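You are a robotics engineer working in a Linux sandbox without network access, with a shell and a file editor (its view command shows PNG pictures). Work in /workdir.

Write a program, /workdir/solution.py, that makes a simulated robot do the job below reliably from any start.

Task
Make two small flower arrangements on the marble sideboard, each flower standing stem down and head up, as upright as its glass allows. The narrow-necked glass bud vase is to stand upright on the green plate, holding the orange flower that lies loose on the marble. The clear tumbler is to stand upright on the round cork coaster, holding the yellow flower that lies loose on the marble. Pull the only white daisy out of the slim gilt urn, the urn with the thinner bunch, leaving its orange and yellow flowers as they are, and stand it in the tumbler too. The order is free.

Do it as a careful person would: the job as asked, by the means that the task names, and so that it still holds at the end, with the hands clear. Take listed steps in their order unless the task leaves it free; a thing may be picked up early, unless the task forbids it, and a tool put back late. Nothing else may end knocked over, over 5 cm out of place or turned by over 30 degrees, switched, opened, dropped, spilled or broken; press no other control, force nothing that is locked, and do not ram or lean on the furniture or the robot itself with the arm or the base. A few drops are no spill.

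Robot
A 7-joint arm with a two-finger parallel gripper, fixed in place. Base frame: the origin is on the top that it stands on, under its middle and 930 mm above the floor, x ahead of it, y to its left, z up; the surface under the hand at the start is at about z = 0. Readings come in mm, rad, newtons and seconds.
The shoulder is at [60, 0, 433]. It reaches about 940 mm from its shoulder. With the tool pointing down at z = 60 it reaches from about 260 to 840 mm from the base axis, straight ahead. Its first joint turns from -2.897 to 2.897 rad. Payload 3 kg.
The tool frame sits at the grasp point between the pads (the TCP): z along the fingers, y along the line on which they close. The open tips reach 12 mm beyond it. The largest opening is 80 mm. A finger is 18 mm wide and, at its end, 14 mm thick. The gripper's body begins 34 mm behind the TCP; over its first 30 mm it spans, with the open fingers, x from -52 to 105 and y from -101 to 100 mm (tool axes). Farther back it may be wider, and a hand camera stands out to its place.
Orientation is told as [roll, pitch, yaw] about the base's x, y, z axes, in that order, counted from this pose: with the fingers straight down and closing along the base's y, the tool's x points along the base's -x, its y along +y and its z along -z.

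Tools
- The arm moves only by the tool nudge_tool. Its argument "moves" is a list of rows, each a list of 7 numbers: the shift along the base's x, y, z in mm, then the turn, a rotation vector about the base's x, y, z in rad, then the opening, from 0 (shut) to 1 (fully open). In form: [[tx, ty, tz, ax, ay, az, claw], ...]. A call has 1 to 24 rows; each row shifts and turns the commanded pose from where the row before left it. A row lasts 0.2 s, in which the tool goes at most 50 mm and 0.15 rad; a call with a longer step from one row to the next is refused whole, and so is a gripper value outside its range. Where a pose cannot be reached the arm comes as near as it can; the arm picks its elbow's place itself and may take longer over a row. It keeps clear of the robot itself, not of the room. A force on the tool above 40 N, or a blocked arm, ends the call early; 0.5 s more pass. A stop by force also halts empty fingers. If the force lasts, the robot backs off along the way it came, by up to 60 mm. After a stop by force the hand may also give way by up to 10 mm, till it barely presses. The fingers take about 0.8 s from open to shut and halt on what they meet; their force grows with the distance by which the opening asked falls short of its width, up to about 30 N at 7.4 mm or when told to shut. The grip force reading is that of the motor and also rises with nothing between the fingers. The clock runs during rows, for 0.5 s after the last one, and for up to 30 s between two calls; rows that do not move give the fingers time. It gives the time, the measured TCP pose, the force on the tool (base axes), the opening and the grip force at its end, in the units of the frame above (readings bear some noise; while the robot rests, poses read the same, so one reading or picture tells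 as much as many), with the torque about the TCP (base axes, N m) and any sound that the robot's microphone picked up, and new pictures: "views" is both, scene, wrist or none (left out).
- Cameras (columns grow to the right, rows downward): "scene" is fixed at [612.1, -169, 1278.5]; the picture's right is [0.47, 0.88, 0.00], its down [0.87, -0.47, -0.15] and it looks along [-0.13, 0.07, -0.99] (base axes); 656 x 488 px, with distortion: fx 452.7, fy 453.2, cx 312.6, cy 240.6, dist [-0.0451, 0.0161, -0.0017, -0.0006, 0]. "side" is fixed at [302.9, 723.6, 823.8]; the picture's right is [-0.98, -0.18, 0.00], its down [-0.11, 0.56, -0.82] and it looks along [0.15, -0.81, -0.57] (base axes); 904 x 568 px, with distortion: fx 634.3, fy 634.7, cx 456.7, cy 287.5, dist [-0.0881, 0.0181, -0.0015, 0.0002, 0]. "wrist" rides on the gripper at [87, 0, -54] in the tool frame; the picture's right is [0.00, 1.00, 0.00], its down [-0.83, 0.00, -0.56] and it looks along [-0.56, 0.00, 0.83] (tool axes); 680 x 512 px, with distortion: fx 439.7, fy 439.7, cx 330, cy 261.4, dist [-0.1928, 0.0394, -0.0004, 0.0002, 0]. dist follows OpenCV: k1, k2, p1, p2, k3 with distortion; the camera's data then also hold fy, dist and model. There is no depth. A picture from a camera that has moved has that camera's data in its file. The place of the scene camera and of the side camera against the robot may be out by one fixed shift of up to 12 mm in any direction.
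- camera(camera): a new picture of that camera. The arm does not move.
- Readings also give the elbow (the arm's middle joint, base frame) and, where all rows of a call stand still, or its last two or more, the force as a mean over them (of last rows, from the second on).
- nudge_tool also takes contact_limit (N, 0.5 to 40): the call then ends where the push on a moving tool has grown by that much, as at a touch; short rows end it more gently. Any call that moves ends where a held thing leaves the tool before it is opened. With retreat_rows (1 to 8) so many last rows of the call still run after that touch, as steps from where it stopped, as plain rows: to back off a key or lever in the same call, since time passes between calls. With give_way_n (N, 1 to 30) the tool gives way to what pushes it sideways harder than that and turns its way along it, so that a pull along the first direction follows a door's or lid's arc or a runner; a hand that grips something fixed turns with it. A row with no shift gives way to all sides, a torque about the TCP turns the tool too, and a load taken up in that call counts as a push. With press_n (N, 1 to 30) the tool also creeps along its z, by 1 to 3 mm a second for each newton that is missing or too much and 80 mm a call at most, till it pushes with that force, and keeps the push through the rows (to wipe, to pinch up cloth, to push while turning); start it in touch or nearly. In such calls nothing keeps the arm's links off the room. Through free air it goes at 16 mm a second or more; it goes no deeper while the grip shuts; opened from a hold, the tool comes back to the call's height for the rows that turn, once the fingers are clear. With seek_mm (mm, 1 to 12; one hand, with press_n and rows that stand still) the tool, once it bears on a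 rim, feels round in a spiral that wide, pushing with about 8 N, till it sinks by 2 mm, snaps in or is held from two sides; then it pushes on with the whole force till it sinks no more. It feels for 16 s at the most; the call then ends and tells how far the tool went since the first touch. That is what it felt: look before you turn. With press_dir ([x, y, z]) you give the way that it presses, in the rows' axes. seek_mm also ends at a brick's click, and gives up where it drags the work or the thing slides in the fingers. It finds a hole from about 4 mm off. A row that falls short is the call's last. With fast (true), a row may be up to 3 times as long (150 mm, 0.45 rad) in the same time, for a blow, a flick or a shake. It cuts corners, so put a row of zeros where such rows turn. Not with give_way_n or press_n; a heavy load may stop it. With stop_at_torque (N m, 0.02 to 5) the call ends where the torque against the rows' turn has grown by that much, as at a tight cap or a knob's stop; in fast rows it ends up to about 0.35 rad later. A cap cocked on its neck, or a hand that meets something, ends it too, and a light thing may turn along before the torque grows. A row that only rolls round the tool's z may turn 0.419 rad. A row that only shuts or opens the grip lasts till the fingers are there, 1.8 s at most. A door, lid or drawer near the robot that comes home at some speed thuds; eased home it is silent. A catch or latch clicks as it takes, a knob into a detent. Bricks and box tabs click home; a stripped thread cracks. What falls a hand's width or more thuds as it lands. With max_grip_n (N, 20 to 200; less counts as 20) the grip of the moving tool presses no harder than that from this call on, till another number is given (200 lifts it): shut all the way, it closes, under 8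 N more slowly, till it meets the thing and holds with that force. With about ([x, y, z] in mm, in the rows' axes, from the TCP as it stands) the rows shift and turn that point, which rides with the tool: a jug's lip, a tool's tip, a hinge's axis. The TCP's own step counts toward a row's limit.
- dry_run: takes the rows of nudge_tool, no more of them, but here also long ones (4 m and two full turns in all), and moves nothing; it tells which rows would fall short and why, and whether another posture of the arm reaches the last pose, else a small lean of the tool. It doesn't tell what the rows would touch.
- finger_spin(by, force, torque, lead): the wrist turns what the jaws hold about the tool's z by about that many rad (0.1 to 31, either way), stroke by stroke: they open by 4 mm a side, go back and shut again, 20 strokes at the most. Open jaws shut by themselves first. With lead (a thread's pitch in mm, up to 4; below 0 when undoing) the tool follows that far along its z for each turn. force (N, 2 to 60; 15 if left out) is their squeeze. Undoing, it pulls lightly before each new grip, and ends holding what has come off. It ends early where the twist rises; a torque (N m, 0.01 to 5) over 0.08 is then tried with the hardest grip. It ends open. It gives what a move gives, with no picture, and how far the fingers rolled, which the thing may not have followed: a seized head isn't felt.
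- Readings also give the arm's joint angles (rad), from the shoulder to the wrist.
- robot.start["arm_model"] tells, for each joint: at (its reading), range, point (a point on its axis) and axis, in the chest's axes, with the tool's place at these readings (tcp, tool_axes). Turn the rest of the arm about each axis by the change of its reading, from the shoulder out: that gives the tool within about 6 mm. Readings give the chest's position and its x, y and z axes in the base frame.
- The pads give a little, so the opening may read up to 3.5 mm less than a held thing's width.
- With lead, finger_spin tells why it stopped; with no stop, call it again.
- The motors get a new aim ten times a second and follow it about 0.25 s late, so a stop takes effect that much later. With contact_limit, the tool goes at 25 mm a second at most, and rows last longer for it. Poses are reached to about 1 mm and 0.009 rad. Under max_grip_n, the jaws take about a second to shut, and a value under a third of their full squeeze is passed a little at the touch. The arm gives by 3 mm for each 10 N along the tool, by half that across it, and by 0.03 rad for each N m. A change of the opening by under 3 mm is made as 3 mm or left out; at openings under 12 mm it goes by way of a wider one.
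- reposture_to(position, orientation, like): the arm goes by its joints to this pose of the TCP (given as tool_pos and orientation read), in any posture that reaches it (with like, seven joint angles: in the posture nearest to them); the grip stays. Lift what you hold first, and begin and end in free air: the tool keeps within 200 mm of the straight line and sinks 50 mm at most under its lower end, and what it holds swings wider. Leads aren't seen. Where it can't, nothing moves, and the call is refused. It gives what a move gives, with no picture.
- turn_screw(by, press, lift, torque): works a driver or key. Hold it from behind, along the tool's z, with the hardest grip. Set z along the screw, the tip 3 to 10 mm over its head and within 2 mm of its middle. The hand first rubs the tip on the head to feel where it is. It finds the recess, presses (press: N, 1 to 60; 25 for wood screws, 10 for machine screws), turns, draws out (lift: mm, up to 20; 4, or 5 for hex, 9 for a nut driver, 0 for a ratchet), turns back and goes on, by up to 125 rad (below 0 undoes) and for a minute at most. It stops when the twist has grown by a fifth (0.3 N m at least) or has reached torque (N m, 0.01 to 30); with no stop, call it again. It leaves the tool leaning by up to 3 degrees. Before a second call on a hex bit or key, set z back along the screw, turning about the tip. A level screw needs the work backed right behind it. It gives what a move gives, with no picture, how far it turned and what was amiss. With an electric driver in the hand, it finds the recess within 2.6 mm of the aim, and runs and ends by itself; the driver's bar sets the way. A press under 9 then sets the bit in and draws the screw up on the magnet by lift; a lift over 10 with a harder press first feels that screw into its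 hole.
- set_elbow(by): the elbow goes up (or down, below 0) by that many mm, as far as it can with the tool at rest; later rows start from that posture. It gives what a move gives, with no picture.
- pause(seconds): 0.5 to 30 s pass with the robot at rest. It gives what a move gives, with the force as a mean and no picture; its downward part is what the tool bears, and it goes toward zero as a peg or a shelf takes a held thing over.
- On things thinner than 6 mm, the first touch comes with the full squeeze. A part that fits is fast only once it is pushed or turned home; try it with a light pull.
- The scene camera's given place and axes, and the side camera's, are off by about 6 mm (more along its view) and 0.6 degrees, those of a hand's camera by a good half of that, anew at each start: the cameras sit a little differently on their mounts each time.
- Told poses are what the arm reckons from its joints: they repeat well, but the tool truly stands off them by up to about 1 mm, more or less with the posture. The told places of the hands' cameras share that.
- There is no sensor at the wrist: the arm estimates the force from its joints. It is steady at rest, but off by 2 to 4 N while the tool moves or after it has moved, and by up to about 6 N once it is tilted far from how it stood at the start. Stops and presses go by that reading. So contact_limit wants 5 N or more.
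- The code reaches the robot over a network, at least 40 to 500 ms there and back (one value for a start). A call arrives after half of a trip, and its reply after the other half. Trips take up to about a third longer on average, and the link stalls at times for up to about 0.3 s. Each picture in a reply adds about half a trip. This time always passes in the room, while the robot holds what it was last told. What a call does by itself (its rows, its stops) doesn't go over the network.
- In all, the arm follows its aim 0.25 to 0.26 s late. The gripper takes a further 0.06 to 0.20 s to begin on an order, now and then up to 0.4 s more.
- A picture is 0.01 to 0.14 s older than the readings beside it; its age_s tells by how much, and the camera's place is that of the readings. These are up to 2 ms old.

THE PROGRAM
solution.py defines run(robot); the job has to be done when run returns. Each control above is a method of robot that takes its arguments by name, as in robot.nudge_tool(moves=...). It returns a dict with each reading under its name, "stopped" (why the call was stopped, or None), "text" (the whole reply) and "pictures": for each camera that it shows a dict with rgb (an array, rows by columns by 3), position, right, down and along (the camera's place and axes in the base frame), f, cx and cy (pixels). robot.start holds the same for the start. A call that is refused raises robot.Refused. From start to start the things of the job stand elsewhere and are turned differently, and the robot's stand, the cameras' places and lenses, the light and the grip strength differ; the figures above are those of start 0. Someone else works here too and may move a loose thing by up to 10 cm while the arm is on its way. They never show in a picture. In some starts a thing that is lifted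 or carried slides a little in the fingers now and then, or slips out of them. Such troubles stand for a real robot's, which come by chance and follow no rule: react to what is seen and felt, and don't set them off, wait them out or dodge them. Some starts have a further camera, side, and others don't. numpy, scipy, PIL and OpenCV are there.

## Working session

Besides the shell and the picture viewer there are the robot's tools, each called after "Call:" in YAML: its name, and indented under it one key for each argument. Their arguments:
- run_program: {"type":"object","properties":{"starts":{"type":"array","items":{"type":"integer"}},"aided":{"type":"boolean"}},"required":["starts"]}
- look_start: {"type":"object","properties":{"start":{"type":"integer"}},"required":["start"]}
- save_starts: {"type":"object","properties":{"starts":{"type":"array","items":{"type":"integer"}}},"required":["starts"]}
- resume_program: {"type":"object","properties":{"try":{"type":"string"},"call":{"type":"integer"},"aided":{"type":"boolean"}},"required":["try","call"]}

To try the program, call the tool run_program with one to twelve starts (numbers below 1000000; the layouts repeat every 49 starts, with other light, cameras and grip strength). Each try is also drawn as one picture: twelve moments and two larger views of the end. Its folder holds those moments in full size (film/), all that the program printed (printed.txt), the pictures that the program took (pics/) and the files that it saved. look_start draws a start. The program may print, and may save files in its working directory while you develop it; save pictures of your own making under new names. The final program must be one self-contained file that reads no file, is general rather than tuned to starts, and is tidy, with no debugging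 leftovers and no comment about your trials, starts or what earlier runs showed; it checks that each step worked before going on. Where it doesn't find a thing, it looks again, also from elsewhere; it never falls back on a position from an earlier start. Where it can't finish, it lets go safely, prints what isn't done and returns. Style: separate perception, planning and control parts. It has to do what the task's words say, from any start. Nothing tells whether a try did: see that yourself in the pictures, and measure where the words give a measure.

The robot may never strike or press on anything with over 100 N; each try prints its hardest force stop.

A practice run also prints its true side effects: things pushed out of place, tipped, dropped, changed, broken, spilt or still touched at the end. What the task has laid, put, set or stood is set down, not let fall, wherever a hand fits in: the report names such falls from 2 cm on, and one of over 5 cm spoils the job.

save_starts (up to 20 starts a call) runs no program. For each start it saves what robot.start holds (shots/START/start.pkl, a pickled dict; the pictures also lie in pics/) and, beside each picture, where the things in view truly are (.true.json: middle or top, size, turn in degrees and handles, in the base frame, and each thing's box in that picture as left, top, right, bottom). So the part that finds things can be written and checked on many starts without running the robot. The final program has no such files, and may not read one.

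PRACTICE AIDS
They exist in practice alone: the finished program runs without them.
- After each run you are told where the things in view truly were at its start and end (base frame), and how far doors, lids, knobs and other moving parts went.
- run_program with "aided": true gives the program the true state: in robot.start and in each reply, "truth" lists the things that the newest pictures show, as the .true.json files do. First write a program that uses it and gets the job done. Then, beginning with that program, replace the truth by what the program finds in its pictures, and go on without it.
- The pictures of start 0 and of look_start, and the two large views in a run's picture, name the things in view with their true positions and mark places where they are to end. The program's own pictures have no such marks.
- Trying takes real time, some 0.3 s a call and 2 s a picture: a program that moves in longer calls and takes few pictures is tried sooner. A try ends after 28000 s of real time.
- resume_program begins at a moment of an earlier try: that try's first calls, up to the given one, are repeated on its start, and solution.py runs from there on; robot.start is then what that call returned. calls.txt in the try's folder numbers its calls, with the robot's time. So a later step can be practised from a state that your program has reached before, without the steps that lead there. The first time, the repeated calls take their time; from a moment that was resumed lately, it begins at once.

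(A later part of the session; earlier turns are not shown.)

```bash
cd /workdir && cat src/26_held* src/28_observer* src/24_flowers*; cat build.sh; cat x/stand.py
```

```text
# =============================================================================
# Perception: a flower in the hand
# =============================================================================

def edge_field(view, kind):
    """The edges of a picture, as vectors of twice their angle: the same whichever side is the lighter."""
    light = blurred(np.log((view.rgb[:, :, 2] if kind is DAISY else view.rgb[:, :, :2].mean(axis=2)) + 0.05), 1.0)
    slope = cv2.Scharr(light, -1, 1, 0, scale=1 / 32) + 1j * cv2.Scharr(light, -1, 0, 1, scale=1 / 32)
    edges = slope ** 2 / (np.abs(slope) ** 2 + 0.015 ** 2)
    return np.dstack([edges.real, edges.imag]).astype(np.float32)


def disc_near(view, point):
    """The pixel at the middle of a daisy's disc that is about at some point, if one shows."""
    discs = view.discs[np.abs(np.log(view.discs[:, 2] * view.mm_per_pixel(point) / DISC_RADIUS)) < 0.3, :2]
    away = np.linalg.norm(discs - view.project(point), axis=1) * view.mm_per_pixel(point)
    return discs[np.argmin(away)] if (away < 2 * DISC_RADIUS).any() else None


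class HeadTracker:
    """Tells how a flower has slid between the pads since it was gripped, from the edges of its petals and its disc.

    A slide is a shift along the tool's x and z, a turn about its y and z at the pads' middle,
    and the share by which the head has widened between the fingers.
    """

    DOME, DOME_SUNK = np.array([35.0, 21.0, 13.0]), 5.0     # half sizes of a head between the fingers
    LIKELY = np.array([4.0, 0.3, 0.12, 0.005, 0.03])

    def __init__(self, view, pose, held):
        self.held, self.slide = held, np.zeros(5)
        self.camera = np.linalg.inv(pose) @ view.pose
        dome = pose @ make_pose(tool_axes(held.upper_axis, np.array([0, 1.0, 0])), held.at(held.kind.length - self.DOME_SUNK))
        edges = edge_field(view, held.kind)
        colour = np.maximum(view.petal, view.marble * (held.kind is DAISY))
        pixels = np.argwhere((np.linalg.norm(edges, axis=2) > 0.6) & (blurred(colour, 1.5) > 0.25))[:, ::-1]
        eye, rays = to_local(dome, view.eye) / self.DOME, view.rays(pixels) @ dome[:3, :3] / self.DOME
        nearest = -(rays @ eye) / (rays ** 2).sum(axis=1)
        inside = 1 - ((eye + rays * nearest[:, None]) ** 2).sum(axis=1)
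        depth = nearest - np.sqrt(np.maximum(inside, 0) / (rays ** 2).sum(axis=1))
        keep = np.random.default_rng(3).permutation(np.flatnonzero(inside > -0.1))[:1500]
        self.points = to_local(pose, to_base(dome, (eye + rays * depth[:, None])[keep] * self.DOME))
        self.edges = edges[pixels[keep, 1], pixels[keep, 0]]
        top = to_base(pose, held.at(held.kind.length + DISC_RISE))
        pixel = disc_near(view, top) if held.kind is DAISY else None
        self.disc = None if pixel is None else to_local(pose, view.eye + view.rays(pixel) * norm(top - view.eye))

    @staticmethod
    def motions(slides):
        poses = np.tile(np.eye(4), (len(slides), 1, 1))
        poses[:, :3, :3] = Rotation.from_rotvec(slides[:, [2, 2, 3]] * [0, 1, 1]).as_matrix()
        poses[:, :3, 3] = slides[:, [0, 0, 1]] * [1, 0, 1] + (UP - poses[:, :3, 2]) * PAD_MIDDLE
        return poses

    def pixels(self, view, points, slides):
        poses = np.linalg.inv(self.camera) @ self.motions(slides)
        poses[:, :3, 1] *= 1 + slides[:, 4:]
        points = points @ poses[:, :3, :3].transpose(0, 2, 1) + poses[:, None, :3, 3]
        return (view.distort(points[..., :2] / np.maximum(points[..., 2:], 1)) * view.focal + view.middle).astype(np.float32)

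    def matches(self, view, edges, slides, count=1500):
        found = cv2.remap(edges, self.pixels(view, self.points[:count], slides), None, cv2.INTER_LINEAR)
        return (found * self.edges[:count]).sum(axis=(1, 2)) / count

    def best_slide(self, view, edges, disc):
        random = np.random.default_rng(4)
        slides = self.slide + np.vstack([np.zeros(5), random.normal(size=(3000, 5)) * self.LIKELY * 1.3])
        for blur in (5.0, 3.5, 2.5, 1.5, 1.0, 0.7, 0.5):
            scores = self.matches(view, blurred(edges, blur) - blurred(edges, 4 * blur + 4), slides, 500 if blur > 2 else 1500)
            scores *= 1 - 0.015 * ((slides / self.LIKELY) ** 2).sum(axis=1)
            if disc is not None:
                scores /= 1 + ((self.pixels(view, self.disc[None], slides)[:, 0, 1] - disc[1]) / (4 + blur)) ** 2
            kept = slides[np.argsort(-scores)[:int(2 + 3 * blur)]]
            shake = random.normal(size=(400, 5)) * random.random((400, 1)) * [0.2, 0.08, 0.008, 0.002, 0.01] * blur
            shake[:, 2] += shake[:, 0] * 0.013
            slides = np.vstack([kept, kept[random.integers(len(kept), size=400)] + shake])
        return slides[0]

    def follow(self, view):
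        """The flower in the tool frame as a new picture shows it, and how well its edges match."""
        edges, disc = edge_field(view, self.held.kind), None
        if self.disc is not None:
            last = to_base(view.pose @ np.linalg.inv(self.camera) @ self.motions(self.slide[None])[0], self.disc)
            disc = disc_near(view, last)
        if disc is None or abs(disc[1] - view.project(last)[1]) > 3.0:
            self.slide = self.best_slide(view, edges, disc)
        return self.held.moved(self.motions(self.slide[None])[0]), float(self.matches(view, edges, self.slide[None])[0])


# =============================================================================
# Perception: keeping the layout up to date
# =============================================================================

THINGS = (SLIM_URN, FULL_URN, PLATE, COASTER, VASE, TUMBLER, DAISY, YELLOW, ORANGE)
FROM_AFAR, FROM_NEAR = 0.1, 0.3     # how well a flower's stem has to match
HUE_BETWEEN = 38.5                  # between orange and yellow petals
CLOSE_BY, SHIFTED = 30.0, 130.0     # how far off a thing is looked for: as measured, and as someone may have moved it


def is_plain(circle, thing):
    """Whether a circle can be trusted by itself: veins in the marble may look like a part of the vase's rim."""
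    return thing is not VASE or circle.share > 0.72


def may_be(kind, hue):
    """Whether a marigold of some hue may be of a kind; the backs of its petals look redder than their faces."""
    return hue > HUE_BETWEEN - 1.5 if kind is YELLOW else hue < HUE_BETWEEN + 1.5


class Observer:
    """Holds the layout and changes it by what pictures show."""

    def __init__(self):
        self.layout, self.mount, self.sightings = Layout(), Mount(), {}

    @property
    def missing(self):
        return [thing for thing in THINGS if not self.layout.knows(thing) and thing is not self.layout.held]

    def forget(self, *things):
        for thing in things:
            for table in (self.layout.urns, self.layout.places, self.layout.flowers, self.sightings):
                table.pop(thing, None)

    def past_urns(self, views):
        outlines = urn_outlines(self.layout)
        return [view.without(outlines) for view in views]

    def note(self, thing, view, circle):
        """Takes in one sight of a round thing; the last few sights of it, unmoved, give its place."""
        places, sightings = self.layout.places, self.sightings.get(thing)
        if view.mount is None:
            places.setdefault(thing, circle.centre - UP * thing.height)
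            return
        if sightings is None or norm(circle.centre - UP * thing.height - places[thing]) > 8 + 10 / sightings.hits(self.mount.pose)[1].max():
            sightings = self.sightings[thing] = Sightings(circle.centre[2])
            if thing is not COASTER:    # its edge has no sharp height
                self.mount.series.append(sightings)
        sightings.poses.append(view.told)
        sightings.rays.append(unit(to_local(view.pose, circle.centre)))
        self.mount.adjust()
        for known, sightings in self.sightings.items():
            hits, weights = sightings.hits(self.mount.pose)
            places[known] = at_height(np.average(hits[-3:], 0, weights[-3:] ** 2), sightings.height - known.height)

    def spot(self, thing, view, reach=CLOSE_BY):
        """Measures a round thing within reach of its believed place, and tells whether it was seen."""
        for limit in sorted({CLOSE_BY, reach}):
            circle = find_circle(self.past_urns([view])[0], thing, self.layout, self.layout.places[thing], limit)
            if circle and (limit == CLOSE_BY or is_plain(circle, thing)):
                self.note(thing, view, circle)
                return True
        return False

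    def lies_still(self, support, view):
        """Whether the colour of a half hidden support fits its believed place about as well as any near it."""
        chart = Chart.around(self.layout.places[support], 3 * support.radius, support.radius / 16)
        colour, seen = chart.lay(view, view.glaze if support is PLATE else view.cork, support.height)
        evidence = ((colour > 0.35) - np.float32(0.35)) * seen
        fit = cv2.filter2D(evidence, -1, chart.ring(-chart.pitch, 0.94 * support.radius), borderType=cv2.BORDER_CONSTANT)
        return fit[48, 48] > fit[16:81, 16:81].max() - 0.08

    def search_round(self, thing, views):
        found = [(circle, view) for view in views if (circle := find_circle(view, thing, self.layout)) and is_plain(circle, thing)]
        if found:
            circle, best = max(found, key=lambda pair: pair[0].share + 0.3 * pair[1].trust)
            self.note(thing, best, circle)
            for view in views:
                if view is not best and view.mount:
                    self.spot(thing, view)

    def match_flower(self, kind, views, holder, least, others, near=None):
        """A flower of some shape in a holder or lying, maybe near a guess, apart from other flowers."""
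        if holder is not SLIM_URN:
            heads = [ball_points(other.head, HEAD_RADIUS) for other in others if kind is not DAISY]
            views = [view.without(heads) for view in self.past_urns(views)]
        about = near.head if near else self.layout.floor_of(holder)[0] + UP * 180 if holder else self.layout.marble.along * 450
        search = FlowerSearch(views, self.layout, kind, holder, about, others)
        guesses = search.guesses() if holder else search.shaken(near.frame[None], 15.0, 5000) if near else search.lying_guesses()
        flower, stem, head = search.best(guesses)
        hidden_stem = holder is SLIM_URN and least == FROM_AFAR
        return flower if head > least + 0.1 and (stem > least or hidden_stem) else None

    def measure_flower(self, kind, views, holder):
        """Measures a flower from near, in a holder or else lying, and tells whether it was seen."""
        flowers = self.layout.flowers
        others = [flower for flower in flowers.values() if flower.kind is not kind]
        if holder:
            flower = self.match_flower(kind, views, holder, FROM_NEAR, others)
        else:
            flower = (self.match_flower(kind, views, None, FROM_NEAR, others, flowers[kind])
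                      or self.match_flower(kind, views[-1:], None, FROM_NEAR, others))
            if flower and kind is not DAISY and not may_be(kind, petal_hue(views, flower)):
                return False
        if flower:
            flowers[kind] = flower
        return flower is not None

    def shows_flower(self, flower, view):
        """Whether a picture from close by shows a flower where it is believed to be."""
        holder = self.layout.holder_of(flower)
        stem, head = FlowerSearch([view], self.layout, flower.kind, holder, flower.head).matches(flower.frame[None], 4.0)[:2, 0]
        return head > 0.25 and (stem > 0.2 or flower.kind is DAISY)

    def search_flowers(self, views):
        flowers = self.layout.flowers
        for kind, holder in ((DAISY, SLIM_URN), (DAISY, TUMBLER), (YELLOW, TUMBLER), (ORANGE, VASE), (DAISY, None)):
            if kind in self.missing and (holder is None or self.layout.knows(holder)):
                if flower := self.match_flower(kind, views, holder, FROM_AFAR, flowers.values()):
                    flowers[kind] = flower
        wanted, lying = [kind for kind in (ORANGE, YELLOW) if kind in self.missing], []
        for kind in wanted:
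            if flower := self.match_flower(kind, views, None, FROM_AFAR, [*flowers.values(), *lying]):
                lying.append(flower)
        hues = [petal_hue(views, flower) for flower in lying]
        for flower, hue in zip(lying, hues):
            kind = wanted[-1] if hue > (np.mean(hues) if len(hues) == 2 else HUE_BETWEEN) else wanted[0]
            if may_be(kind, hue):
                flowers[kind] = Flower(kind, flower.frame)

    def survey(self, views):
        """Searches some pictures for all that is missing."""
        layout = self.layout
        layout.marble = layout.marble or find_marble(views)
        for urn in (SLIM_URN, FULL_URN):
            if not layout.knows(urn):
                place = find_urn(views, layout.marble, urn, layout.urns.values()) if layout.marble else None
                if place is None:
                    return
                layout.urns[urn] = place
        for thing in self.missing:
            if isinstance(thing, Round):
                self.search_round(thing, self.past_urns(views))
        self.search_flowers(views)


# =============================================================================
# Perception: flowers
# =============================================================================

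class FlowerSearch:
    """Finds a flower in some pictures by shaking many guesses and keeping those that match best.

    The flower stands in a holder (a glass or the slim urn) or, with none, lies on the marble.
    """

    def __init__(self, views, layout, kind, holder, about, known=()):
        self.views, self.layout, self.kind, self.holder = views, layout, kind, holder
        self.random = np.random.default_rng(2)
        self.scales = [float(view.mm_per_pixel(about)) for view in views]
        self.stems = [view.stems(scale) for view, scale in zip(views, self.scales)]
        for view, scale, stems in zip(views, self.scales, self.stems):
            for other in known:
                line = view.project(other.at(np.linspace(0, other.kind.length, 20))).astype(np.int32)
                cv2.polylines(stems, [line], False, 0.0, int(2.6 * STEM_RADIUS / scale) + 2)

    def settle(self, tips, axes, bends):
        """Frames (n, 4, 4) as near to the given tips, stems and bends as the flower can rest."""
        layout, kind = self.layout, self.kind
        if self.holder is None:
            bow, _, span = kind.points(kind.length)
            axes = unit(axes * [1, 1, 0])
            bends = unit(bends - axes * (axes * bends).sum(axis=1, keepdims=True))
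            low, high = layout.surface(tips) + STEM_RADIUS, layout.surface(tips + axes * span) + RESTING_HEAD
            rise = np.maximum(high - low - bow * bends[:, 2], 0) / span
            tips, axes = np.column_stack([tips[:, :2], low]), axes * np.sqrt(1 - rise[:, None] ** 2) + UP * rise[:, None]
        else:
            floor, radius = layout.floor_of(self.holder)
            out = (tips - floor) * [1, 1, 0]
            tips = floor + unit(out) * np.minimum(np.linalg.norm(out, axis=1, keepdims=True), radius)
            if self.holder is SLIM_URN:
                axes = unit(UP + HOLDER_PLAY * unit(bends * [1, 1, 0]))
        frames = np.tile(np.eye(4), (len(tips), 1, 1))
        across = unit(np.cross(axes, bends))
        frames[:, :3] = np.stack([np.cross(across, axes), across, axes, tips], axis=-1)
        return frames

    def guesses(self, count=12000):
        """Random ways to stand in the holder, mostly against its rim."""
        (floor, radius), random = self.layout.floor_of(self.holder), self.random
        tips, tops, bends = (unit(random.normal(size=(count, 3)) * [1, 1, 0]) for _ in range(3))
        tips = floor + tips * radius * random.random((count, 1)) ** 0.4
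        if self.holder is SLIM_URN:
            return self.settle(tips, tops, bends)
        tops *= (self.holder.radius - 4) * random.random((count, 1)) ** 0.15
        return self.settle(tips, unit(floor + tops + UP * (self.holder.height - self.holder.floor) - tips), bends)

    def lying_guesses(self, count=60000):
        """Random ways to lie along lines through pairs of stem pixels on the marble."""
        spots = [np.zeros((0, 3))]
        for view, stems in zip(self.views, self.stems):
            rays = view.rays(np.argwhere(stems * view.open > 0.6)[::2, ::-1])
            rays = rays[rays[:, 2] < -0.2]
            spots.append(view.eye + rays * (10 - view.eye[2]) / rays[:, 2:])
        spots = np.vstack(spots)
        spots = spots[self.layout.marble.holds(spots, 5) & (np.linalg.norm(spots, axis=1) < WORK_LENGTH)]
        first, second = spots[self.random.integers(len(spots), size=(2, count))] if len(spots) else np.zeros((2, 1, 3))
        spare = self.kind.length - LEAF_DEPTH - np.linalg.norm(second - first, axis=1)
        keep = np.flatnonzero((spare > 0) & (spare < 130))[:12000]
        axes = unit(second - first)[keep]
        tips = first[keep] - axes * (spare[keep] * self.random.random(len(keep)))[:, None]
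        return self.settle(tips, axes, self.random.normal(size=axes.shape))

    def shaken(self, frames, spread, copies):
        frames = np.repeat(frames, copies, axis=0)
        shake = self.random.normal(size=(4, len(frames), 3)) * spread * self.random.random((len(frames), 1))
        axes, pivot = frames[:, :3, 2], self.kind.points(self.kind.length)
        bends = frames[:, :3, 0] + shake[2] / 8
        rolled = self.settle(frames[:, :3, 3], axes, bends)
        tips = frames[:, :3, 3] + (frames[:, :3, :3] - rolled[:, :3, :3]) @ pivot * (self.holder is SLIM_URN)
        tips += shake[0] + axes * shake[3][:, :1] * 2 * (self.holder is None)
        return self.settle(tips, unit(axes * 170 + shake[1] - shake[0]), bends)

    def matches(self, frames, blur):
        """How well the stems, heads and tips of frames match the pictures, blurred by so many mm."""
        kind, total, weight = self.kind, 0, 1e-3
        first = 100.0 if self.holder is SLIM_URN else 4.0
        parts = [kind.points(np.linspace(first, kind.length - LEAF_DEPTH - 6, 18)),
                 kind.points([kind.length + DISC_RISE]) if kind is DAISY else kind.ring(kind.length, 22.0, 6),
                 kind.ring(kind.length - 18, 7.0, 3), kind.points(np.array([1.0, -1.0]) * max(blur, 2.0))]
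        points = np.einsum('nij,mj->nmi', frames[:, :3, :3], np.vstack(parts)) + frames[:, None, :3, 3]
        cuts = np.cumsum([len(part) for part in parts[:-1]])
        for view, scale, stems in zip(self.views, self.scales, self.stems):
            sigma = max(blur, 2.0, 0.9 * scale)
            pixels = view.project(points)
            stem, head, leaves, tip = np.split(pixels, cuts, axis=1)
            soft = blurred(stems, sigma / scale)
            on_stem = np.tanh(view.read(soft - blurred(stems, (2.5 * sigma + 3) / scale), stem) * (0.35 + 0.75 * sigma)) / 0.76
            if kind is DAISY:
                discs = view.discs[np.abs(np.log(view.discs[:, 2] * scale / DISC_RADIUS)) < 0.7]
                away = np.linalg.norm(head[:, :, None] - discs[:, :2], axis=-1).min(axis=-1, initial=1e3) * scale
                on_head = 1 / (1 + (away / (1.5 * sigma)) ** 2)
            else:
                on_head = view.read(blurred(view.petal, max(blur, 4.0) / scale), head)
            on_leaves = view.read(blurred(np.maximum(view.petal, ramp(view.light, 0.45, 0.25)), 4.0 / scale), leaves)
            on_tip = view.read(soft, tip) * [1, -1] * max(1.0, 0.45 * sigma) * 2
            seen = np.split(view.read(view.open, pixels), cuts, axis=1)
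            seen[1] = np.maximum(seen[1], on_head * (kind is DAISY))    # a disc that shows is in front
            seen[3] = seen[3].min(axis=1, keepdims=True)
            total = total + view.trust * np.array([(on * part).mean(axis=1) for on, part in zip((on_stem, on_head, on_leaves, on_tip), seen)])
            weight = weight + view.trust * np.array([0.2 + 0.8 * part.mean(axis=1) for part in seen])
        return total / weight

    def scores(self, frames, blur):
        weights = [1.0, 0.3, 0.15, 0.25] if self.holder is None else [1.0, 2.0 if self.holder is SLIM_URN else 0.7, 0.0, 0.0]
        scores = weights @ self.matches(frames, blur)
        if self.holder is SLIM_URN:     # its stems bend away from its axis
            out = unit((frames[:, :3] @ [*self.kind.points(self.kind.length), 1] - self.layout.urns[SLIM_URN]) * [1, 1, 0])
            scores -= 3 * (1 - (out * frames[:, :3, 0]).sum(axis=1))
        return scores

    def best(self, frames):
        """The best flower that comes of some first guesses, and how well its stem and its head match."""
        if not len(frames):
            return None, 0.0, 0.0
        for blur in (7.0, 5.0, 3.5, 2.5, 1.6, 1.0, 0.5):
            kept = frames[np.argsort(-self.scores(frames, blur))[:int(20 + 15 * blur)]]
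            frames = np.concatenate([kept, self.shaken(kept, blur, 1500 // len(kept))])
        frame = frames[np.argmax(self.scores(frames, 0.5))]
        stem, head = self.matches(frame[None], 0.5)[:2, 0]
        return Flower(self.kind, frame), float(stem), float(head)


def petal_hue(views, flower):
    """The hue of a marigold's petals in the picture that shows most of them."""
    hue, most = 0.0, 0.0
    for view in views:
        spot = np.zeros(view.open.shape, np.uint8)
        cv2.fillConvexPoly(spot, cv2.convexHull(view.project(ball_points(flower.head, HEAD_RADIUS)).astype(np.int32)), 1)
        petals = spot * view.open * view.petal > 0.9
        area = petals.sum() * view.mm_per_pixel(flower.head) ** 2 * view.trust
        if area > most:
            hue, most = float(np.median(view.hsv[0][petals])), area
    return hue


#!/bin/sh
cd /workdir; cat src/[0-9]*.py > base.py
if [ "$1" = final ]; then cp base.py solution.py; else cat base.py x/devwrap.py $1 > solution.py; fi
python3 -c "import ast;ast.parse(open('solution.py').read())"

_pr=print
def print(*a):
    if str(a[0]).startswith('#'): _pr(*a)
def _state(j,label):
    j.view('scene' if label=='end' else 'wrist'); th=_log[-1]['things']; tb=_true['tumbler']; out=j.stance.out; side=np.cross(UP,out)
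    t=[t for t in th if t['name']=='spare silk marigold' and level_gap(t['centre'],tb)<90]
    if not t: return f'{label} -'
    t=t[0]; c=np.array(t['centre'])-tb
    return f"{label} {t['tilt']}({c@out:.0f},{c@side:.0f})"
_ins=insertion
def insertion(layout,held,stance,rooms=None):
    _J[0].stance=stance
    return _ins(layout,held,stance,rooms)
_lg=Handler.let_go
def _let_go(self,opening):
    if self.layout.held is not YELLOW: return _lg(self,opening)
    s=[_state(self,'held')]; _lg(self,opening); s.append(_state(self,'open')); self.arm.robot.pause(seconds=3); s.append(_state(self,'3s')); self.arm.robot.pause(seconds=8); s.append(_state(self,'11s'))
    self.notes=s
Handler.let_go=_let_go
def run(robot):
    j=Job(robot)
    try:
        j.attempt(j.search,None); j.attempt(j.pick_glass,TUMBLER); j.attempt(j.place_glass,TUMBLER)
        for at_floor,at_rim in PARAMS:
            TUMBLER_STANCE[YELLOW]=(at_floor,at_rim)
            j.attempt(j.inspect,TUMBLER)
            j.layout.is_done=lambda t:False
            j.attempt(j.pick_flower,YELLOW); del j.layout.is_done
            if not j.layout.held: print('# no pick'); continue
            j.notes=[]; j.attempt(j.insert_flower,YELLOW)
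            if j.layout.held: print('# no insertion'); break
            print('#',at_floor,at_rim,'az %.0f fingers %.0f'%(np.degrees(bearing(j.stance.out)),np.degrees(wrap(bearing(j.arm.pose[:3,2])-bearing(j.stance.out)))),*j.notes,_state(j,'end'))
    except Exception: print('#',traceback.format_exc())
    finally: pickle.dump(_log,open('log.pkl','wb'))
PARAMS=[(28,34.3),(30.5,35),(32,36.5),(26,35),(22,35)]
```

View /workdir/start0/pics/000_side.png

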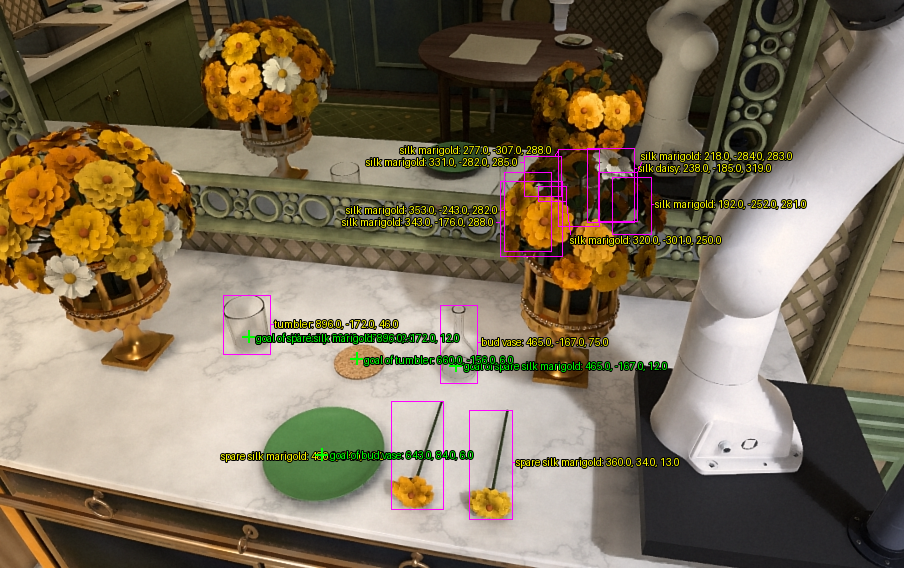

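```bash
cd /workdir && ls runs/024_start5; grep -rh -i "lean" runs/02[2-4]*/*.txt | grep -v dev | head -8; cat src/34_search* src/32_room*; cat x/devwrap.py
```

```text
calls.txt
dev.txt
film
film.png
log.pkl
pics
printed.txt
solution.py
# =============================================================================
# Planning: choosing a posture and a way to it
# =============================================================================

@dataclass
class Leg:
    """A straight move of the tool to a pose."""
    pose: np.ndarray
    room: Room
    hand: Hand


@dataclass
class Manoeuvre:
    """Straight moves that begin at the first leg's pose; cost tells how unwelcome it is."""
    legs: list
    cost: float = 0.0
    note: object = None
    joints: np.ndarray = None       # the posture to begin in, once chosen
    last_joints: np.ndarray = None

    @property
    def poses(self):
        return [leg.pose for leg in self.legs]


LEAST_ARM_GAP, LEAST_HAND_GAP, LEAST_JOINT_MARGIN, LEAST_BEND = 12.0, 3.0, 0.08, 0.68
GOOD_ENOUGH = 0.2
JOINT_WEIGHT = np.array([1.0, 1.0, 0.8, 0.8, 0.5, 0.5, 0.3])


def tightness(gap, wanted, least):
    """A cost that grows as a gap falls below the wanted one, and is infinite below the least."""
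    return np.where(gap < least, np.inf, (np.maximum(wanted - gap, 0) / (wanted - least)) ** 2)


def hand_cost(gap):
    return 4 * tightness(gap, 30.0, LEAST_HAND_GAP)


def stretch_cost(bend):
    return 3 * tightness(bend, 1.1, LEAST_BEND)


def posture_cost(track, room, hand):
    """The worst costs along a track (steps, n, 7): of the arm, the hand, the joints' ends and the stretch."""
    arm_gap, hand_gap = (gap.reshape(track.shape[:2]).min(0) for gap in clearance(track.reshape(-1, 7), room, hand))
    return np.array([4 * tightness(arm_gap, 55.0, LEAST_ARM_GAP), hand_cost(hand_gap),
                     3 * tightness(joint_margin(track).min(0), 0.4, LEAST_JOINT_MARGIN),
                     stretch_cost(track[..., 3].min(0))])


def rehearse(legs, joints, budget):
    """The cost of the legs from each of some postures, and the postures at their end.

    A posture is given up as soon as it costs more than its budget.
    """
    worst = posture_cost(joints[None], legs[0].room, legs[0].hand)
    last = joints.copy()
    for before, leg in zip(legs, legs[1:]):
        alive = np.flatnonzero(worst.sum(0) < budget)
        if not len(alive):
            break
        track, miss = follow(last[alive], poses_between(before.pose, leg.pose, 25.0, 0.15))
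        worst[:, alive] = np.maximum(worst[:, alive], posture_cost(track, leg.room, leg.hand))
        worst[0, alive[miss > 1.5]] = np.inf
        last[alive] = track[-1]
    return np.where(worst.sum(0) < budget, worst.sum(0), np.inf), last


def least_cost(manoeuvre):
    """A lower bound on a manoeuvre's cost, from the poses of the hand alone."""
    cost = manoeuvre.cost + float(stretch_cost(min(greatest_bend(pose) for pose in manoeuvre.poses)))
    if not np.isfinite(cost):
        return cost
    gap = min(hand_clearance(to_base(leg.pose, leg.hand.balls[:, :3]), leg.room, leg.hand) for leg in manoeuvre.legs)
    return cost + float(hand_cost(gap))


def ranked(manoeuvres, now, count=1, stay=False):
    """The cheapest manoeuvres that the arm can do, each with its posture; with stay, from the posture now.

    The search ends when no manoeuvre that is left can be markedly cheaper.
    """
    queue = [(m.cost, False, k) for k, m in enumerate(manoeuvres)]
    heapq.heapify(queue)
    best = []
    while queue:
        bound, bounded, k = heapq.heappop(queue)
        limit = best[count - 1].cost if len(best) >= count else np.inf
        if not bound < limit - GOOD_ENOUGH:
            break
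        option = manoeuvres[k]
        if not bounded:
            heapq.heappush(queue, (least_cost(option), True, k))
            continue
        joints = now[None] if stay else postures(option.legs[0].pose)
        if not len(joints):
            continue
        cost = option.cost + 0.25 * np.linalg.norm((joints - now) * JOINT_WEIGHT, axis=1)
        cost += 0 if stay else 0.1 * joints[:, 2] ** 2
        effort, last = rehearse(option.legs, joints, limit - cost)
        pick = int(np.argmin(cost + effort))
        if np.isfinite(effort[pick]):
            best.append(Manoeuvre(option.legs, (cost + effort)[pick], option.note, joints[pick], last[pick]))
            best.sort(key=lambda m: m.cost)
    return best[:count]


def cheapest(manoeuvres, now, stay=False):
    return next(iter(ranked(manoeuvres, now, 1, stay)), None)


def best_with_sequel(options, sequel_of, fair_cost=1.0):
    """Of some ranked manoeuvres, the one that costs least together with what has to follow it, at that cost."""
    best, least = None, np.inf
    for option in options:
        if option.cost + fair_cost >= least:
            break
        sequel = sequel_of(option)
        if sequel is not None and option.cost + sequel.cost < least:
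            least = option.cost + sequel.cost
            best = replace(option, cost=least)
    return best


class Transit:
    """Finds a free way between two postures, as a list of postures joined by straight joint motions.

    The way keeps three gaps: to the room, to the marble's top, and to its front edge from within.
    """

    EASE = np.array([30.0, 150.0, 100.0])   # near its ends a way may be as tight as they are

    def __init__(self, start, goal, room, hand, marble, wanted):
        self.ends, self.room, self.hand, self.marble = np.array([start, goal]), room, hand, marble
        self.wanted, self.end_gaps = np.array(wanted), self.gaps(self.ends)
        self.random = np.random.default_rng(1)

    def gaps(self, joints):
        arm_gap, hand_gap = clearance(joints, self.room, self.hand)
        tool = ball_centres(joints, self.hand)[1]
        height = (tool[..., 2] - self.hand.balls[:, 3]).min(axis=1)
        within = self.marble.front - tool[:, -1] @ self.marble.outward if self.marble else np.full(len(joints), 1e3)
        return np.column_stack([np.minimum(arm_gap - 10, hand_gap), height, within])

    def free(self, joints):
        away = np.linalg.norm((joints[:, None] - self.ends) * JOINT_WEIGHT, axis=2)[..., None]
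        needed = np.minimum(self.wanted, (self.end_gaps - 1.5 + self.EASE * away).min(axis=1))
        return (self.gaps(joints) >= needed).all(axis=1)

    def reach(self, a, b):
        """How far the straight way from a to b is free: the posture there, and whether it is b."""
        count = int(np.linalg.norm((b - a) * JOINT_WEIGHT) / 0.03) + 2
        steps = np.linspace(a, b, count)
        blocked = np.flatnonzero(~self.free(steps))
        return (b, True) if not len(blocked) else (steps[max(blocked[0] - 2, 0)], False)

    def grow(self, tree, target):
        nodes, parents = tree
        near = int(np.argmin((((np.array(nodes) - target) * JOINT_WEIGHT) ** 2).sum(1)))
        node, arrived = self.reach(nodes[near], target)
        if arrived or norm(node - nodes[near]) > 0.04:
            nodes.append(node)
            parents.append(near)
            return node, arrived
        return None, False

    def sample(self, tree):
        if self.random.random() < 0.5:
            around = tree[0][self.random.integers(len(tree[0]))]
        else:
            around = self.ends[0] + self.random.random() * (self.ends[1] - self.ends[0])
        spread = self.random.choice([0.15, 0.3, 0.6])
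        return np.clip(around + self.random.normal(size=7) * spread / JOINT_WEIGHT, JOINT_LOW + 0.15, JOINT_HIGH - 0.15)

    def shorten(self, path):
        for _ in range(60):
            if len(path) == 2:
                break
            i, j = sorted(self.random.choice(len(path) - 1, 2, replace=False))
            a = path[i] + self.random.random() * (path[i + 1] - path[i])
            b = path[j] + self.random.random() * (path[j + 1] - path[j])
            if self.reach(a, b)[1]:
                path = path[:i + 1] + [a, b] + path[j + 1:]
        short, i = [path[0]], 0
        while i < len(path) - 1:
            i = next((j for j in range(len(path) - 1, i + 1, -1) if self.reach(path[i], path[j])[1]), i + 1)
            short.append(path[i])
        return short

    def find(self, tries):
        if self.reach(*self.ends)[1]:
            return list(self.ends)
        trees = [([end], [-1]) for end in self.ends]
        for k in range(tries):
            node, _ = self.grow(trees[k % 2], self.sample(trees[k % 2]))
            if node is not None and self.grow(trees[1 - k % 2], node)[1]:
                halves = []
                for nodes, parents in trees:
                    half, index = [], len(nodes) - 1
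                    while index >= 0:
                        half.append(nodes[index])
                        index = parents[index]
                    halves.append(half)
                return self.shorten(halves[0][::-1] + halves[1][1:])
        return None


def find_way(start, goal, room, hand, marble=None):
    """A way with as wide a berth as can be had; given the marble, it keeps the hand above it if it can."""
    for wanted, tries in (((35, 175, 40), 400), ((20, 100, 20), 600), ((20, 0, -np.inf), 600), ((8, 0, -np.inf), 1500)):
        way = Transit(start, goal, room, hand, marble, wanted).find(tries)
        if way is not None:
            return way
    return None


def short_hops(way):
    """Splits a way into hops in which the tool stays near a straight line."""
    hops = []
    for a, b in zip(way, way[1:]):
        count = int(np.ceil(max(np.abs((b - a) * JOINT_WEIGHT).max() / 0.6, 1e-6)))
        hops += list(np.linspace(a, b, count + 1)[1:])
    return hops


# =============================================================================
# Planning: clearance
# =============================================================================

# Balls that cover the arm: link, centre in the link's frame, radius.
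ARM_BALLS = np.array([
    (0, 0, -65, 0, 66), (1, 0, 0, 65, 66), (1, 0, -60, 30, 66), (1, 0, -130, 0, 64), (1, 0, -190, 0, 62),
    (2, 0, 0, -80, 62), (2, 35, 25, -40, 62), (2, 82, 55, 0, 64),
    (3, 0, 0, 55, 64), (3, -40, 45, 25, 62), (3, -82, 100, 0, 62),
    (4, 0, 0, -235, 62), (4, 0, 30, -190, 56), (4, 0, 65, -145, 44), (4, 0, 85, -100, 38), (4, 0, 88, -55, 40),
    (4, 0, 80, 0, 58), (4, 0, 35, 0, 54),
    (5, 0, 0, 5, 54), (5, 45, 12, 0, 54), (5, 88, 38, 0, 52), (5, 88, -15, 0, 50)], float)
ARM_LINKS = ARM_BALLS[:, 0].astype(int)
TRUNK_BALLS, LIMB_BALLS, WRIST_BALLS = slice(0, 5), slice(0, 16), slice(13, None)

# Balls that cover the gripper's body and its camera, in the tool frame.
PALM_BALLS = np.array(
    [(0, y, -52, 21) for y in np.linspace(-84, 84, 7)] + [(0, y, -84, 28) for y in np.linspace(-78, 78, 5)]
    + [(-36, 0, -60, 27), (92, 0, -65, 22), (56, 0, -82, 13), (0, 0, -135, 48), (0, -62, -128, 32), (0, 75, -112, 22)])
FULL_OPENING = 80.0
PAD_MIDDLE = 3.0    # the middle of the pads lies this far beyond the TCP
NO_LOAD = np.zeros((0, 4))

# The robot's own stand, foot and camera pole.
STAND_MIDDLE, STAND_HALF = np.array([-22.0, 42.0, 0.0]), np.array([175.0, 175.0, 102.0])
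POLE_AT, POLE_RADIUS = np.array([-150.0, 170.0]), 30.0
FOOT_BALLS = np.array([(25, 0, 150, 115), (60, 0, 240, 70), (60, 0, 310, 68), (60, 0, 380, 66)], float)
CEILING = 1120.0


class Hand:
    """The gripper at some opening, with what it holds, as balls in the tool frame."""

    def __init__(self, opening=FULL_OPENING, load=NO_LOAD, near_top=False):
        half = opening / 2
        fingers = [(0, side * (half + 7), 3, 11.5) for side in (1, -1)]
        fingers += [(0, side * (half + 15), -18, 15) for side in (1, -1)]
        self.balls = np.vstack([PALM_BALLS, fingers, load])
        self.top_slack = np.zeros(len(self.balls))
        self.top_slack[len(PALM_BALLS):] = 25.0 if near_top else 0.0


class Room:
    """What the arm must keep off: rings about upright axes, rods, the marble and the wall."""

    def __init__(self, rings=(), rods=(), wall=None):
        self.rings = np.array(rings, np.float32).reshape(-1, 7)   # x, y, inner, outer, low, high, rounding
        self.rods = np.array(rods, np.float32).reshape(-1, 7)     # one end, other end, radius
        self.wall = wall                                          # normal into the room, offset

    def distance(self, points):
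        """From points to the nearest thing that stands on the marble or behind it."""
        points = np.asarray(points, np.float32)
        x, y, z = (points[..., k, None] for k in range(3))
        nearest = CEILING - points[..., 2]
        if self.wall is not None:
            nearest = np.minimum(nearest, points @ self.wall[0] - self.wall[1])
        if len(self.rings):
            cx, cy, inner, outer, low, high, rounding = self.rings.T
            out = np.sqrt((x - cx) ** 2 + (y - cy) ** 2)
            side = np.maximum(np.where(inner > 0, inner, -outer) - out, out - outer)
            over = np.maximum(low - z, z - high)
            gap = np.sqrt(np.maximum(side, 0) ** 2 + np.maximum(over, 0) ** 2) + np.minimum(np.maximum(side, over), 0)
            nearest = np.minimum(nearest, (gap - rounding).min(axis=-1))
        if len(self.rods):
            ax, ay, az, bx, by, bz, radius = self.rods.T
            x, y, z, bx, by, bz = x - ax, y - ay, z - az, bx - ax, by - ay, bz - az
            part = np.clip((x * bx + y * by + z * bz) / (bx * bx + by * by + bz * bz + 1e-6), 0, 1)
            gap = np.sqrt((x - part * bx) ** 2 + (y - part * by) ** 2 + (z - part * bz) ** 2)
            nearest = np.minimum(nearest, (gap - radius).min(axis=-1))
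        return nearest


def stand_distance(points):
    beyond = np.abs(points - STAND_MIDDLE) - STAND_HALF
    box = np.linalg.norm(np.maximum(beyond, 0), axis=-1) + np.minimum(beyond.max(-1), 0)
    return np.minimum(box, np.linalg.norm(points[..., :2] - POLE_AT, axis=-1) - POLE_RADIUS)


def ball_gap(centres, radii, other_centres, other_radii):
    """The least gap between two sets of balls, for each of n postures."""
    squared = ((centres ** 2).sum(-1)[:, :, None] + (other_centres ** 2).sum(-1)[:, None, :]
               - 2 * centres @ other_centres.transpose(0, 2, 1))
    return (np.sqrt(np.maximum(squared, 0)) - radii[:, None] - other_radii).min(axis=(1, 2))


def hand_clearance(centres, room, hand):
    free = np.minimum(np.minimum(room.distance(centres), stand_distance(centres)), centres[..., 2] + hand.top_slack)
    return (free - hand.balls[:, 3]).min(axis=-1)


def ball_centres(joints, hand):
    """Where the balls of the arm and those of the hand are, for each posture."""
    axes, origins = link_frames(joints)
    arm = origins[:, ARM_LINKS] + np.einsum('nkij,kj->nki', axes[:, ARM_LINKS], ARM_BALLS[:, 1:4])
    return arm, origins[:, 6:7] + hand.balls[:, :3] @ axes[:, 6].transpose(0, 2, 1)


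def clearance(joints, room, hand):
    """The free space in mm round the arm and round the hand, for each posture."""
    arm, tool = ball_centres(joints, hand)
    radii, foot = ARM_BALLS[:, 4], FOOT_BALLS[None, :, :3]
    arm_free = (np.minimum(np.minimum(room.distance(arm), stand_distance(arm)), arm[..., 2]) - radii).min(axis=1)
    arm_free = np.minimum.reduce([
        arm_free, ball_gap(arm[:, WRIST_BALLS], radii[WRIST_BALLS], arm[:, TRUNK_BALLS], radii[TRUNK_BALLS]),
        ball_gap(arm[:, WRIST_BALLS], radii[WRIST_BALLS], foot, FOOT_BALLS[:, 3])])
    hand_free = np.minimum.reduce([
        hand_clearance(tool, room, hand), ball_gap(tool, hand.balls[:, 3], foot, FOOT_BALLS[:, 3]),
        ball_gap(tool, hand.balls[:, 3], arm[:, LIMB_BALLS], radii[LIMB_BALLS] - 12)])
    return arm_free, hand_free


def robot_outline(joints, opening):
    """Convex bodies that cover what a camera may see of the robot."""
    fingers = [(0, side * (opening / 2 + out), z, radius) for side in (1, -1)
               for out, z, radius in ((6, 5, 12), (7, -5, 13), (14, -16, 15), (22, -27, 16))]
    hand = Hand(opening)
    hand.balls = np.vstack([PALM_BALLS, fingers])
    arm, tool = ball_centres(joints, hand)
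    balls = np.vstack([np.column_stack([arm[0], ARM_BALLS[:, 4] + 8]), np.column_stack([tool[0], hand.balls[:, 3]]), FOOT_BALLS])
    stand = STAND_MIDDLE + (STAND_HALF + 8) * [(x, y, z) for x in np.linspace(-1, 1, 5) for y in np.linspace(-1, 1, 5) for z in (0, 1)]
    return [ball_points(ball[:3], ball[3]) for ball in balls] + [stand]


def urn_outlines(layout):
    return [np.vstack([ball_points(centre, rounding) for z in (low, high) for centre in circle_points(place + UP * z, outer, 16)])
            for urn, place in layout.urns.items() for _, outer, low, high, rounding in urn.rings]


def room_of(layout, without=()):
    """The obstacles of a layout, but for the named things."""
    rings, rods = [], []
    for thing, place in [*layout.urns.items(), *layout.places.items()]:
        if thing not in without:
            rings += [(place[0], place[1], inner, outer, low + place[2], high + place[2], rounding)
                      for inner, outer, low, high, rounding in thing.rings]
    for kind, flower in layout.flowers.items():
        if kind not in without:
            stands = layout.holder_of(flower) in SUPPORT
            low, knee, leaves, head = flower.at([TUMBLER.height * stands, kind.knee, kind.length - LEAF_DEPTH + 8, kind.length])
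            rods += [(*low, *knee, STEM_RADIUS), (*knee, *head, STEM_RADIUS), (*leaves, *head, 14.0),
                     (*head, *head, HEAD_RADIUS + (3 if stands else -5))]
    marble = layout.marble
    sconce = (marble.along * (layout.urns[SLIM_URN] @ marble.along + SCONCE_AT[0])
              + marble.outward * (marble.back + SCONCE_AT[1]))
    return Room(rings + [(*sconce[:2], *SCONCE_RING)], rods, (marble.outward, marble.back + MIRROR_FRAME))


def blind_room(marble):
    """What is kept clear of till the urns are found: all but a narrow space high round the robot."""
    sconce = -420 * marble.along - 375 * marble.outward
    rings = [(0, 0, 260, 1500, 0, 450, 20), (0, 0, 490, 1500, 0, 1500, 20), (*sconce[:2], *SCONCE_RING)]
    return Room(rings, wall=(marble.outward, min(marble.back + MIRROR_FRAME + 20, -400)))


def glass_load(layout, glass, pose):
    """Balls, in the frame of a tool pose, that cover a glass and the heads of the flowers in it."""
    foot = layout.places[glass]
    if glass is VASE:
        balls = [(foot + UP * z, r) for z, r in ((55, 36), (100, 18))]
        balls += [(p, 14) for p in circle_points(foot + UP * 13, 22, 6)]
    else:
        balls = [(p, 19) for z in (18, 72) for p in circle_points(foot + UP * z, 23, 7)]
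    heads = [(layout.flowers[kind].head, HEAD_RADIUS - 8) for kind in layout.kinds_in(glass)]
    return np.array([(*to_local(pose, centre), radius) for centre, radius in heads + balls])


def flower_load(held, beyond=0.0):
    """Balls that cover a flower given in the tool frame, from some distance along its stem on."""
    stem = held.at(np.arange(beyond + 3, held.kind.hold - 10, 14.0))
    return np.vstack([np.column_stack([stem, np.full(len(stem), 3.0)]), [*held.head, HEAD_RADIUS - 8]])




# ---- development logging ----
import pickle, sys, time, traceback
np.set_printoptions(precision=1,suppress=True,linewidth=220)
_out=open('dev.txt','w'); _log=[]; _true={}; _J=[None]
def print(*a):
    _out.write(' '.join(str(x) for x in a)+'\n'); _out.flush()
def _t(): return _J[0].arm.reading['time_s']
def _truth(r):
    t=r.get('truth') if hasattr(r,'get') else None
    return [] if t is None else t['things'] if isinstance(t,dict) else t
_KEEP=('bud vase','tumbler','side plate','coaster','silk daisy','spare silk marigold')
_pic=Arm.picture
def _picture(self,camera):
    p=_pic(self,camera); f=sys._getframe(2); names=[]
    while f and f.f_code.co_name not in('_attempt','run'): names.append(f.f_code.co_name); f=f.f_back
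    names=[n for n in names if n not in('attempt','wrapped')]
    if _J[0] is None: _J[0]=sys._getframe(1).f_locals['self']
    j=_J[0]; th=[t for t in _truth(self.reading) if t['name'] in _KEEP]
    _log.append(dict(label=f'{len(_log)} '+'<'.join(names[:2]),camera=camera,pose=self.pose,opening=self.opening,joints=self.joints,things=th,t=_t(),
        held=j.layout.held and j.layout.held.name,flower=None if j.flower is None else j.flower.frame,mount=j.observer.mount.error.copy(),
        marble=j.layout.marble and (j.layout.marble.outward,j.layout.marble.front),urns={k.name:v for k,v in j.layout.urns.items()},places={k.name:v for k,v in j.layout.places.items()},flowers={k.name:v.frame for k,v in j.layout.flowers.items()}))
    print(f'   [{_log[-1]["label"]}] t {_t():.0f} open {self.opening}')
    for t in th:
        if t['name'] in _KEEP[:4] and ('centre' in t or t['name'] in _KEEP[2:4]):
            c=np.array(t.get('centre',t.get('top')),float); old=_true.get(t['name']); _true[t['name']]=c
            if j.layout.held and j.layout.held.name==t['name']: print('      true in hand',to_local(self.pose,c),'tilt',t.get('tilt'))
            elif old is not None and level_gap(old,c)>2.5: print('      CHANGED',t['name'],old,'->',c,t.get('tilt'))
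    return p
Arm.picture=_picture
def _wrap(cls,name,show):
    f=getattr(cls,name)
    def wrapped(self,*a,**k):
        r=f(self,*a,**k); show(self,r,*a,**k); return r
    setattr(cls,name,wrapped)
_N={VASE:'bud vase',TUMBLER:'tumbler',PLATE:'side plate',COASTER:'coaster'}
def _deg(f): return round(np.degrees(angle_between(f.axis,UP)),1)
def _near(p):
    th=[t for t in _log[-1]['things'] if 'silk' in t['name'] and 'centre' in t]
    if not th: return ''
    t=min(th,key=lambda t:norm(t['centre']-p)); return f"true tilt {t.get('tilt')} off {p-t['centre']}"
_wrap(Observer,'spot',lambda s,r,thing,view,reach=0: print('      spot',thing.name,r,s.layout.places[thing],'err',(s.layout.places[thing]-_true[_N[thing]])[:2] if _N[thing] in _true else ''))
_wrap(Observer,'lies_still',lambda s,r,*a: print('      lies_still',r))
_wrap(Observer,'shows_flower',lambda s,r,*a: print('      shows_flower',r))
_wrap(FlowerSearch,'best',lambda s,r,*a: print('      match',s.kind.name,s.holder and s.holder.name,len(s.views),f'{r[1]:.2f} {r[2]:.2f}',*(() if r[0] is None else ('tilt',_deg(r[0]),'tip',r[0].tip-(s.layout.floor_of(s.holder)[0] if s.holder else 0),_near(r[0].at(114.5)) if r[2]>.2 else ''))))
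_wrap(HeadTracker,'follow',lambda s,r,*a: print('      track',s.slide*[1,1,57.3,57.3,100],f'{r[1]:.2f} tilt',_deg(r[0].moved(_J[0].arm.pose)),_near(r[0].moved(_J[0].arm.pose).at(114.5))))
_wrap(Arm,'touch',lambda s,r,*a: print('      touch',r,'short',round(norm(a[0][:3,3]-s.pose[:3,3]),1),s.reading['stopped'],s.reading['ft_force']))
_wrap(Looker,'begin',lambda s,r,m,what: (m.cost>2.5 or np.abs(s.arm.joints-m.joints).max()>.15) and print('      begin',what,f'cost {m.cost:.1f} posture off {np.abs(s.arm.joints-m.joints).max():.2f}'))
_att=Job.attempt
def _attempt(self,method,thing):
    print(f'{method.__name__} {getattr(thing,"name","")} t {_t():.0f} cpu {time.process_time():.0f} mount {self.observer.mount.error*[1,1,1,57,57,57]}')
    _att(self,method,thing)
Job.attempt=_attempt
def run(robot):
    j=Job(robot)
    try: j.run()
    except Exception: print(traceback.format_exc())
    finally: print('END t',_t()); pickle.dump(_log,open('log.pkl','wb'))
```

```bash
cd /workdir && cat lg.py tl.py; grep -h -B7 -A6 "touch" runs/024_start5/dev.txt | grep -v "^   \[" | sed -n 20,90p | cut -c1-170; sed -n 1,8p runs/024_start5/calls.txt | cut -c1-250
```

```text
import pickle,glob,json,numpy as np,cv2,os
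def read(run):
    """log entries of a run with their picture files"""
    log=pickle.load(open(f'{run}/log.pkl','rb'))
    files=[f for f in sorted(glob.glob(f'{run}/pics/*.png'),key=lambda f:int(os.path.basename(f).split('_')[0])) if not os.path.basename(f).startswith('000')]
    assert len(files)>=len(log),(run,len(files),len(log))
    for e,f in zip(log,files):
        e['file']=f; assert e['camera'] in f
    return log
def pick(run,*labels):
    L=read(run); return [e for l in labels for e in L if e['label']==l]
if __name__=='__main__':
    import sys
    from mont import mont
    out,cols,scale=sys.argv[1],int(sys.argv[2]),float(sys.argv[3]); runs=[a for a in sys.argv[4:] if a.startswith('runs/')]; labels=[a for a in sys.argv[4:] if not a.startswith('runs/')]
    es=[e for r in runs for e in pick(r,*labels)]
    mont([e['file'] for e in es],cols,out,scale,[e['file'].split('/')[1][4:]+' '+e['label'] for e in es])
import sys
from ds import *
def line(e):
    T=[t for t in e['things'] if t['name']=='tumbler' and 'centre' in t]
    c=np.array(T[0]['centre']) if T else None
    ref=e['places'].get('tumbler')
    out=f"{e['label'][:26]:26s} t{e['t']:.0f} "+(f"glass {c[:2]-ref[:2]} {T[0].get('tilt')}" if T and ref is not None else '')
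    for t in e['things']:
        if 'silk' in t['name'] and 'centre' in t and ref is not None and B.level_gap(np.array(t['centre']),ref)<130 and t['centre'][2]>60:
            d=np.array(t['centre'])-(c if T else ref)
            out+=f" | {t['name'][-5:]} r {np.hypot(*d[:2]):.0f} az {np.degrees(B.bearing(d)):.0f} z {t['centre'][2]:.0f} tilt {t.get('tilt')} turn {t.get('turn',t.get('yaw'))}"
    return out
if __name__=='__main__':
    r=sys.argv[1]; t0,t1=map(float,sys.argv[2:4])
    for e in lg.read(r):
        if t0<=e['t']<=t1: print(line(e))
--
      track [-0.1  0.1 -0.  -0.   0.2] 0.55 tilt 90.2 true tilt 90 off [-0.2 -0.8  0. ]
      track [ 0.  -0.1 -0.1 -0.   1.8] 0.40 tilt 9.8 true tilt 9 off [ 0.9  1.3 -1.9]
      track [-0.   0.1  0.  -0.   0.2] 0.41 tilt 9.6 true tilt 9 off [ 0.7  1.  -1.8]
      track [-0.   0.1  0.1 -0.   0. ] 0.41 tilt 4.1 true tilt 4 off [ 0.1  0.3 -1.2]
      touch True short 6.7 stopped in row 10: the force on the tool changed by as much as was asked; the commanded pose now lies on the row's line, as far along as the to
      track [ 0.1  0.1  0.  -0.  -0. ] 0.41 tilt 4.0 true tilt 4 off [ 0.4  0.2 -1.4]
inspect tumbler t 195 cpu 11 mount [ 0.8 -1.2  2.   0.1  0.2  0. ]
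      spot tumbler True [ 282.3 -594.4    6. ] err [0.3 1.6]
--
      track [-0.1 -0.1 -0.2  0.   0.1] 0.21 tilt 15.7 true tilt 16 off [ 12.5  18.6 -28. ]
      track [-0.1  0.1  0.1  0.   0.3] 0.22 tilt 16.0 true tilt 16 off [ 11.9  18.  -28.4]
      CHANGED tumbler [ 282. -596.   52.] -> [ 284. -594.   53.] 1
      track [-0.1  0.  -0.   0.   0.2] 0.22 tilt 9.8 true tilt 10 off [ 14.   21.3 -25.2]
      touch True short 8.2 stopped in row 10: the force on the tool changed by as much as was asked; the commanded pose now lies on the row's line, as far along as the to
      track [-0.3  0.4  0.3  0.   1. ] 0.22 tilt 10.1 true tilt 10 off [ 13.9  20.7 -26.2]
inspect tumbler t 290 cpu 16 mount [ 0.8 -1.2  2.1  0.1  0.2  0.1]
      spot tumbler True [ 282.7 -594.2    6. ] err [-1.3 -2.2]
--
      track [-0.   0.  -0.   0.  -1.1] 0.54 tilt 95.1 true tilt 95 off [ 0.  -0.4  0.1]
      track [-0.  -0.2 -0.2  0.  -1. ] 0.41 tilt 0.3 true tilt 0 off [ 0.6  1.3 -0.3]
      track [-0.  -0.  -0.1  0.  -1.1] 0.44 tilt 0.3 true tilt 0 off [ 0.5  0.5 -1.1]
      track [-0.  -0.  -0.   0.  -1.1] 0.44 tilt 0.3 true tilt 0 off [ 0.2  0.6 -0.4]
      touch True short 8.7 stopped in row 9: the force on the tool changed by as much as was asked; the commanded pose now lies on the row's line, as far along as the too
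      track [-0.1 -0.2 -0.2 -0.  -0.1] 0.44 tilt 0.2 true tilt 0 off [ 0.4  0.7 -0.8]
inspect tumbler t 670 cpu 64 mount [ 0.9 -1.3  2.   0.1  0.2  0. ]
      spot tumbler True [ 284.7 -591.7    6. ] err [0.7 0.3]
1 0.9 s nudge_tool
2 3.2 s nudge_tool
3 5.9 s reposture_to
4 8.5 s reposture_to
5 9.6 s nudge_tool
6 10.9 s nudge_tool
7 13.4 s reposture_to
8 15.3 s nudge_tool
```

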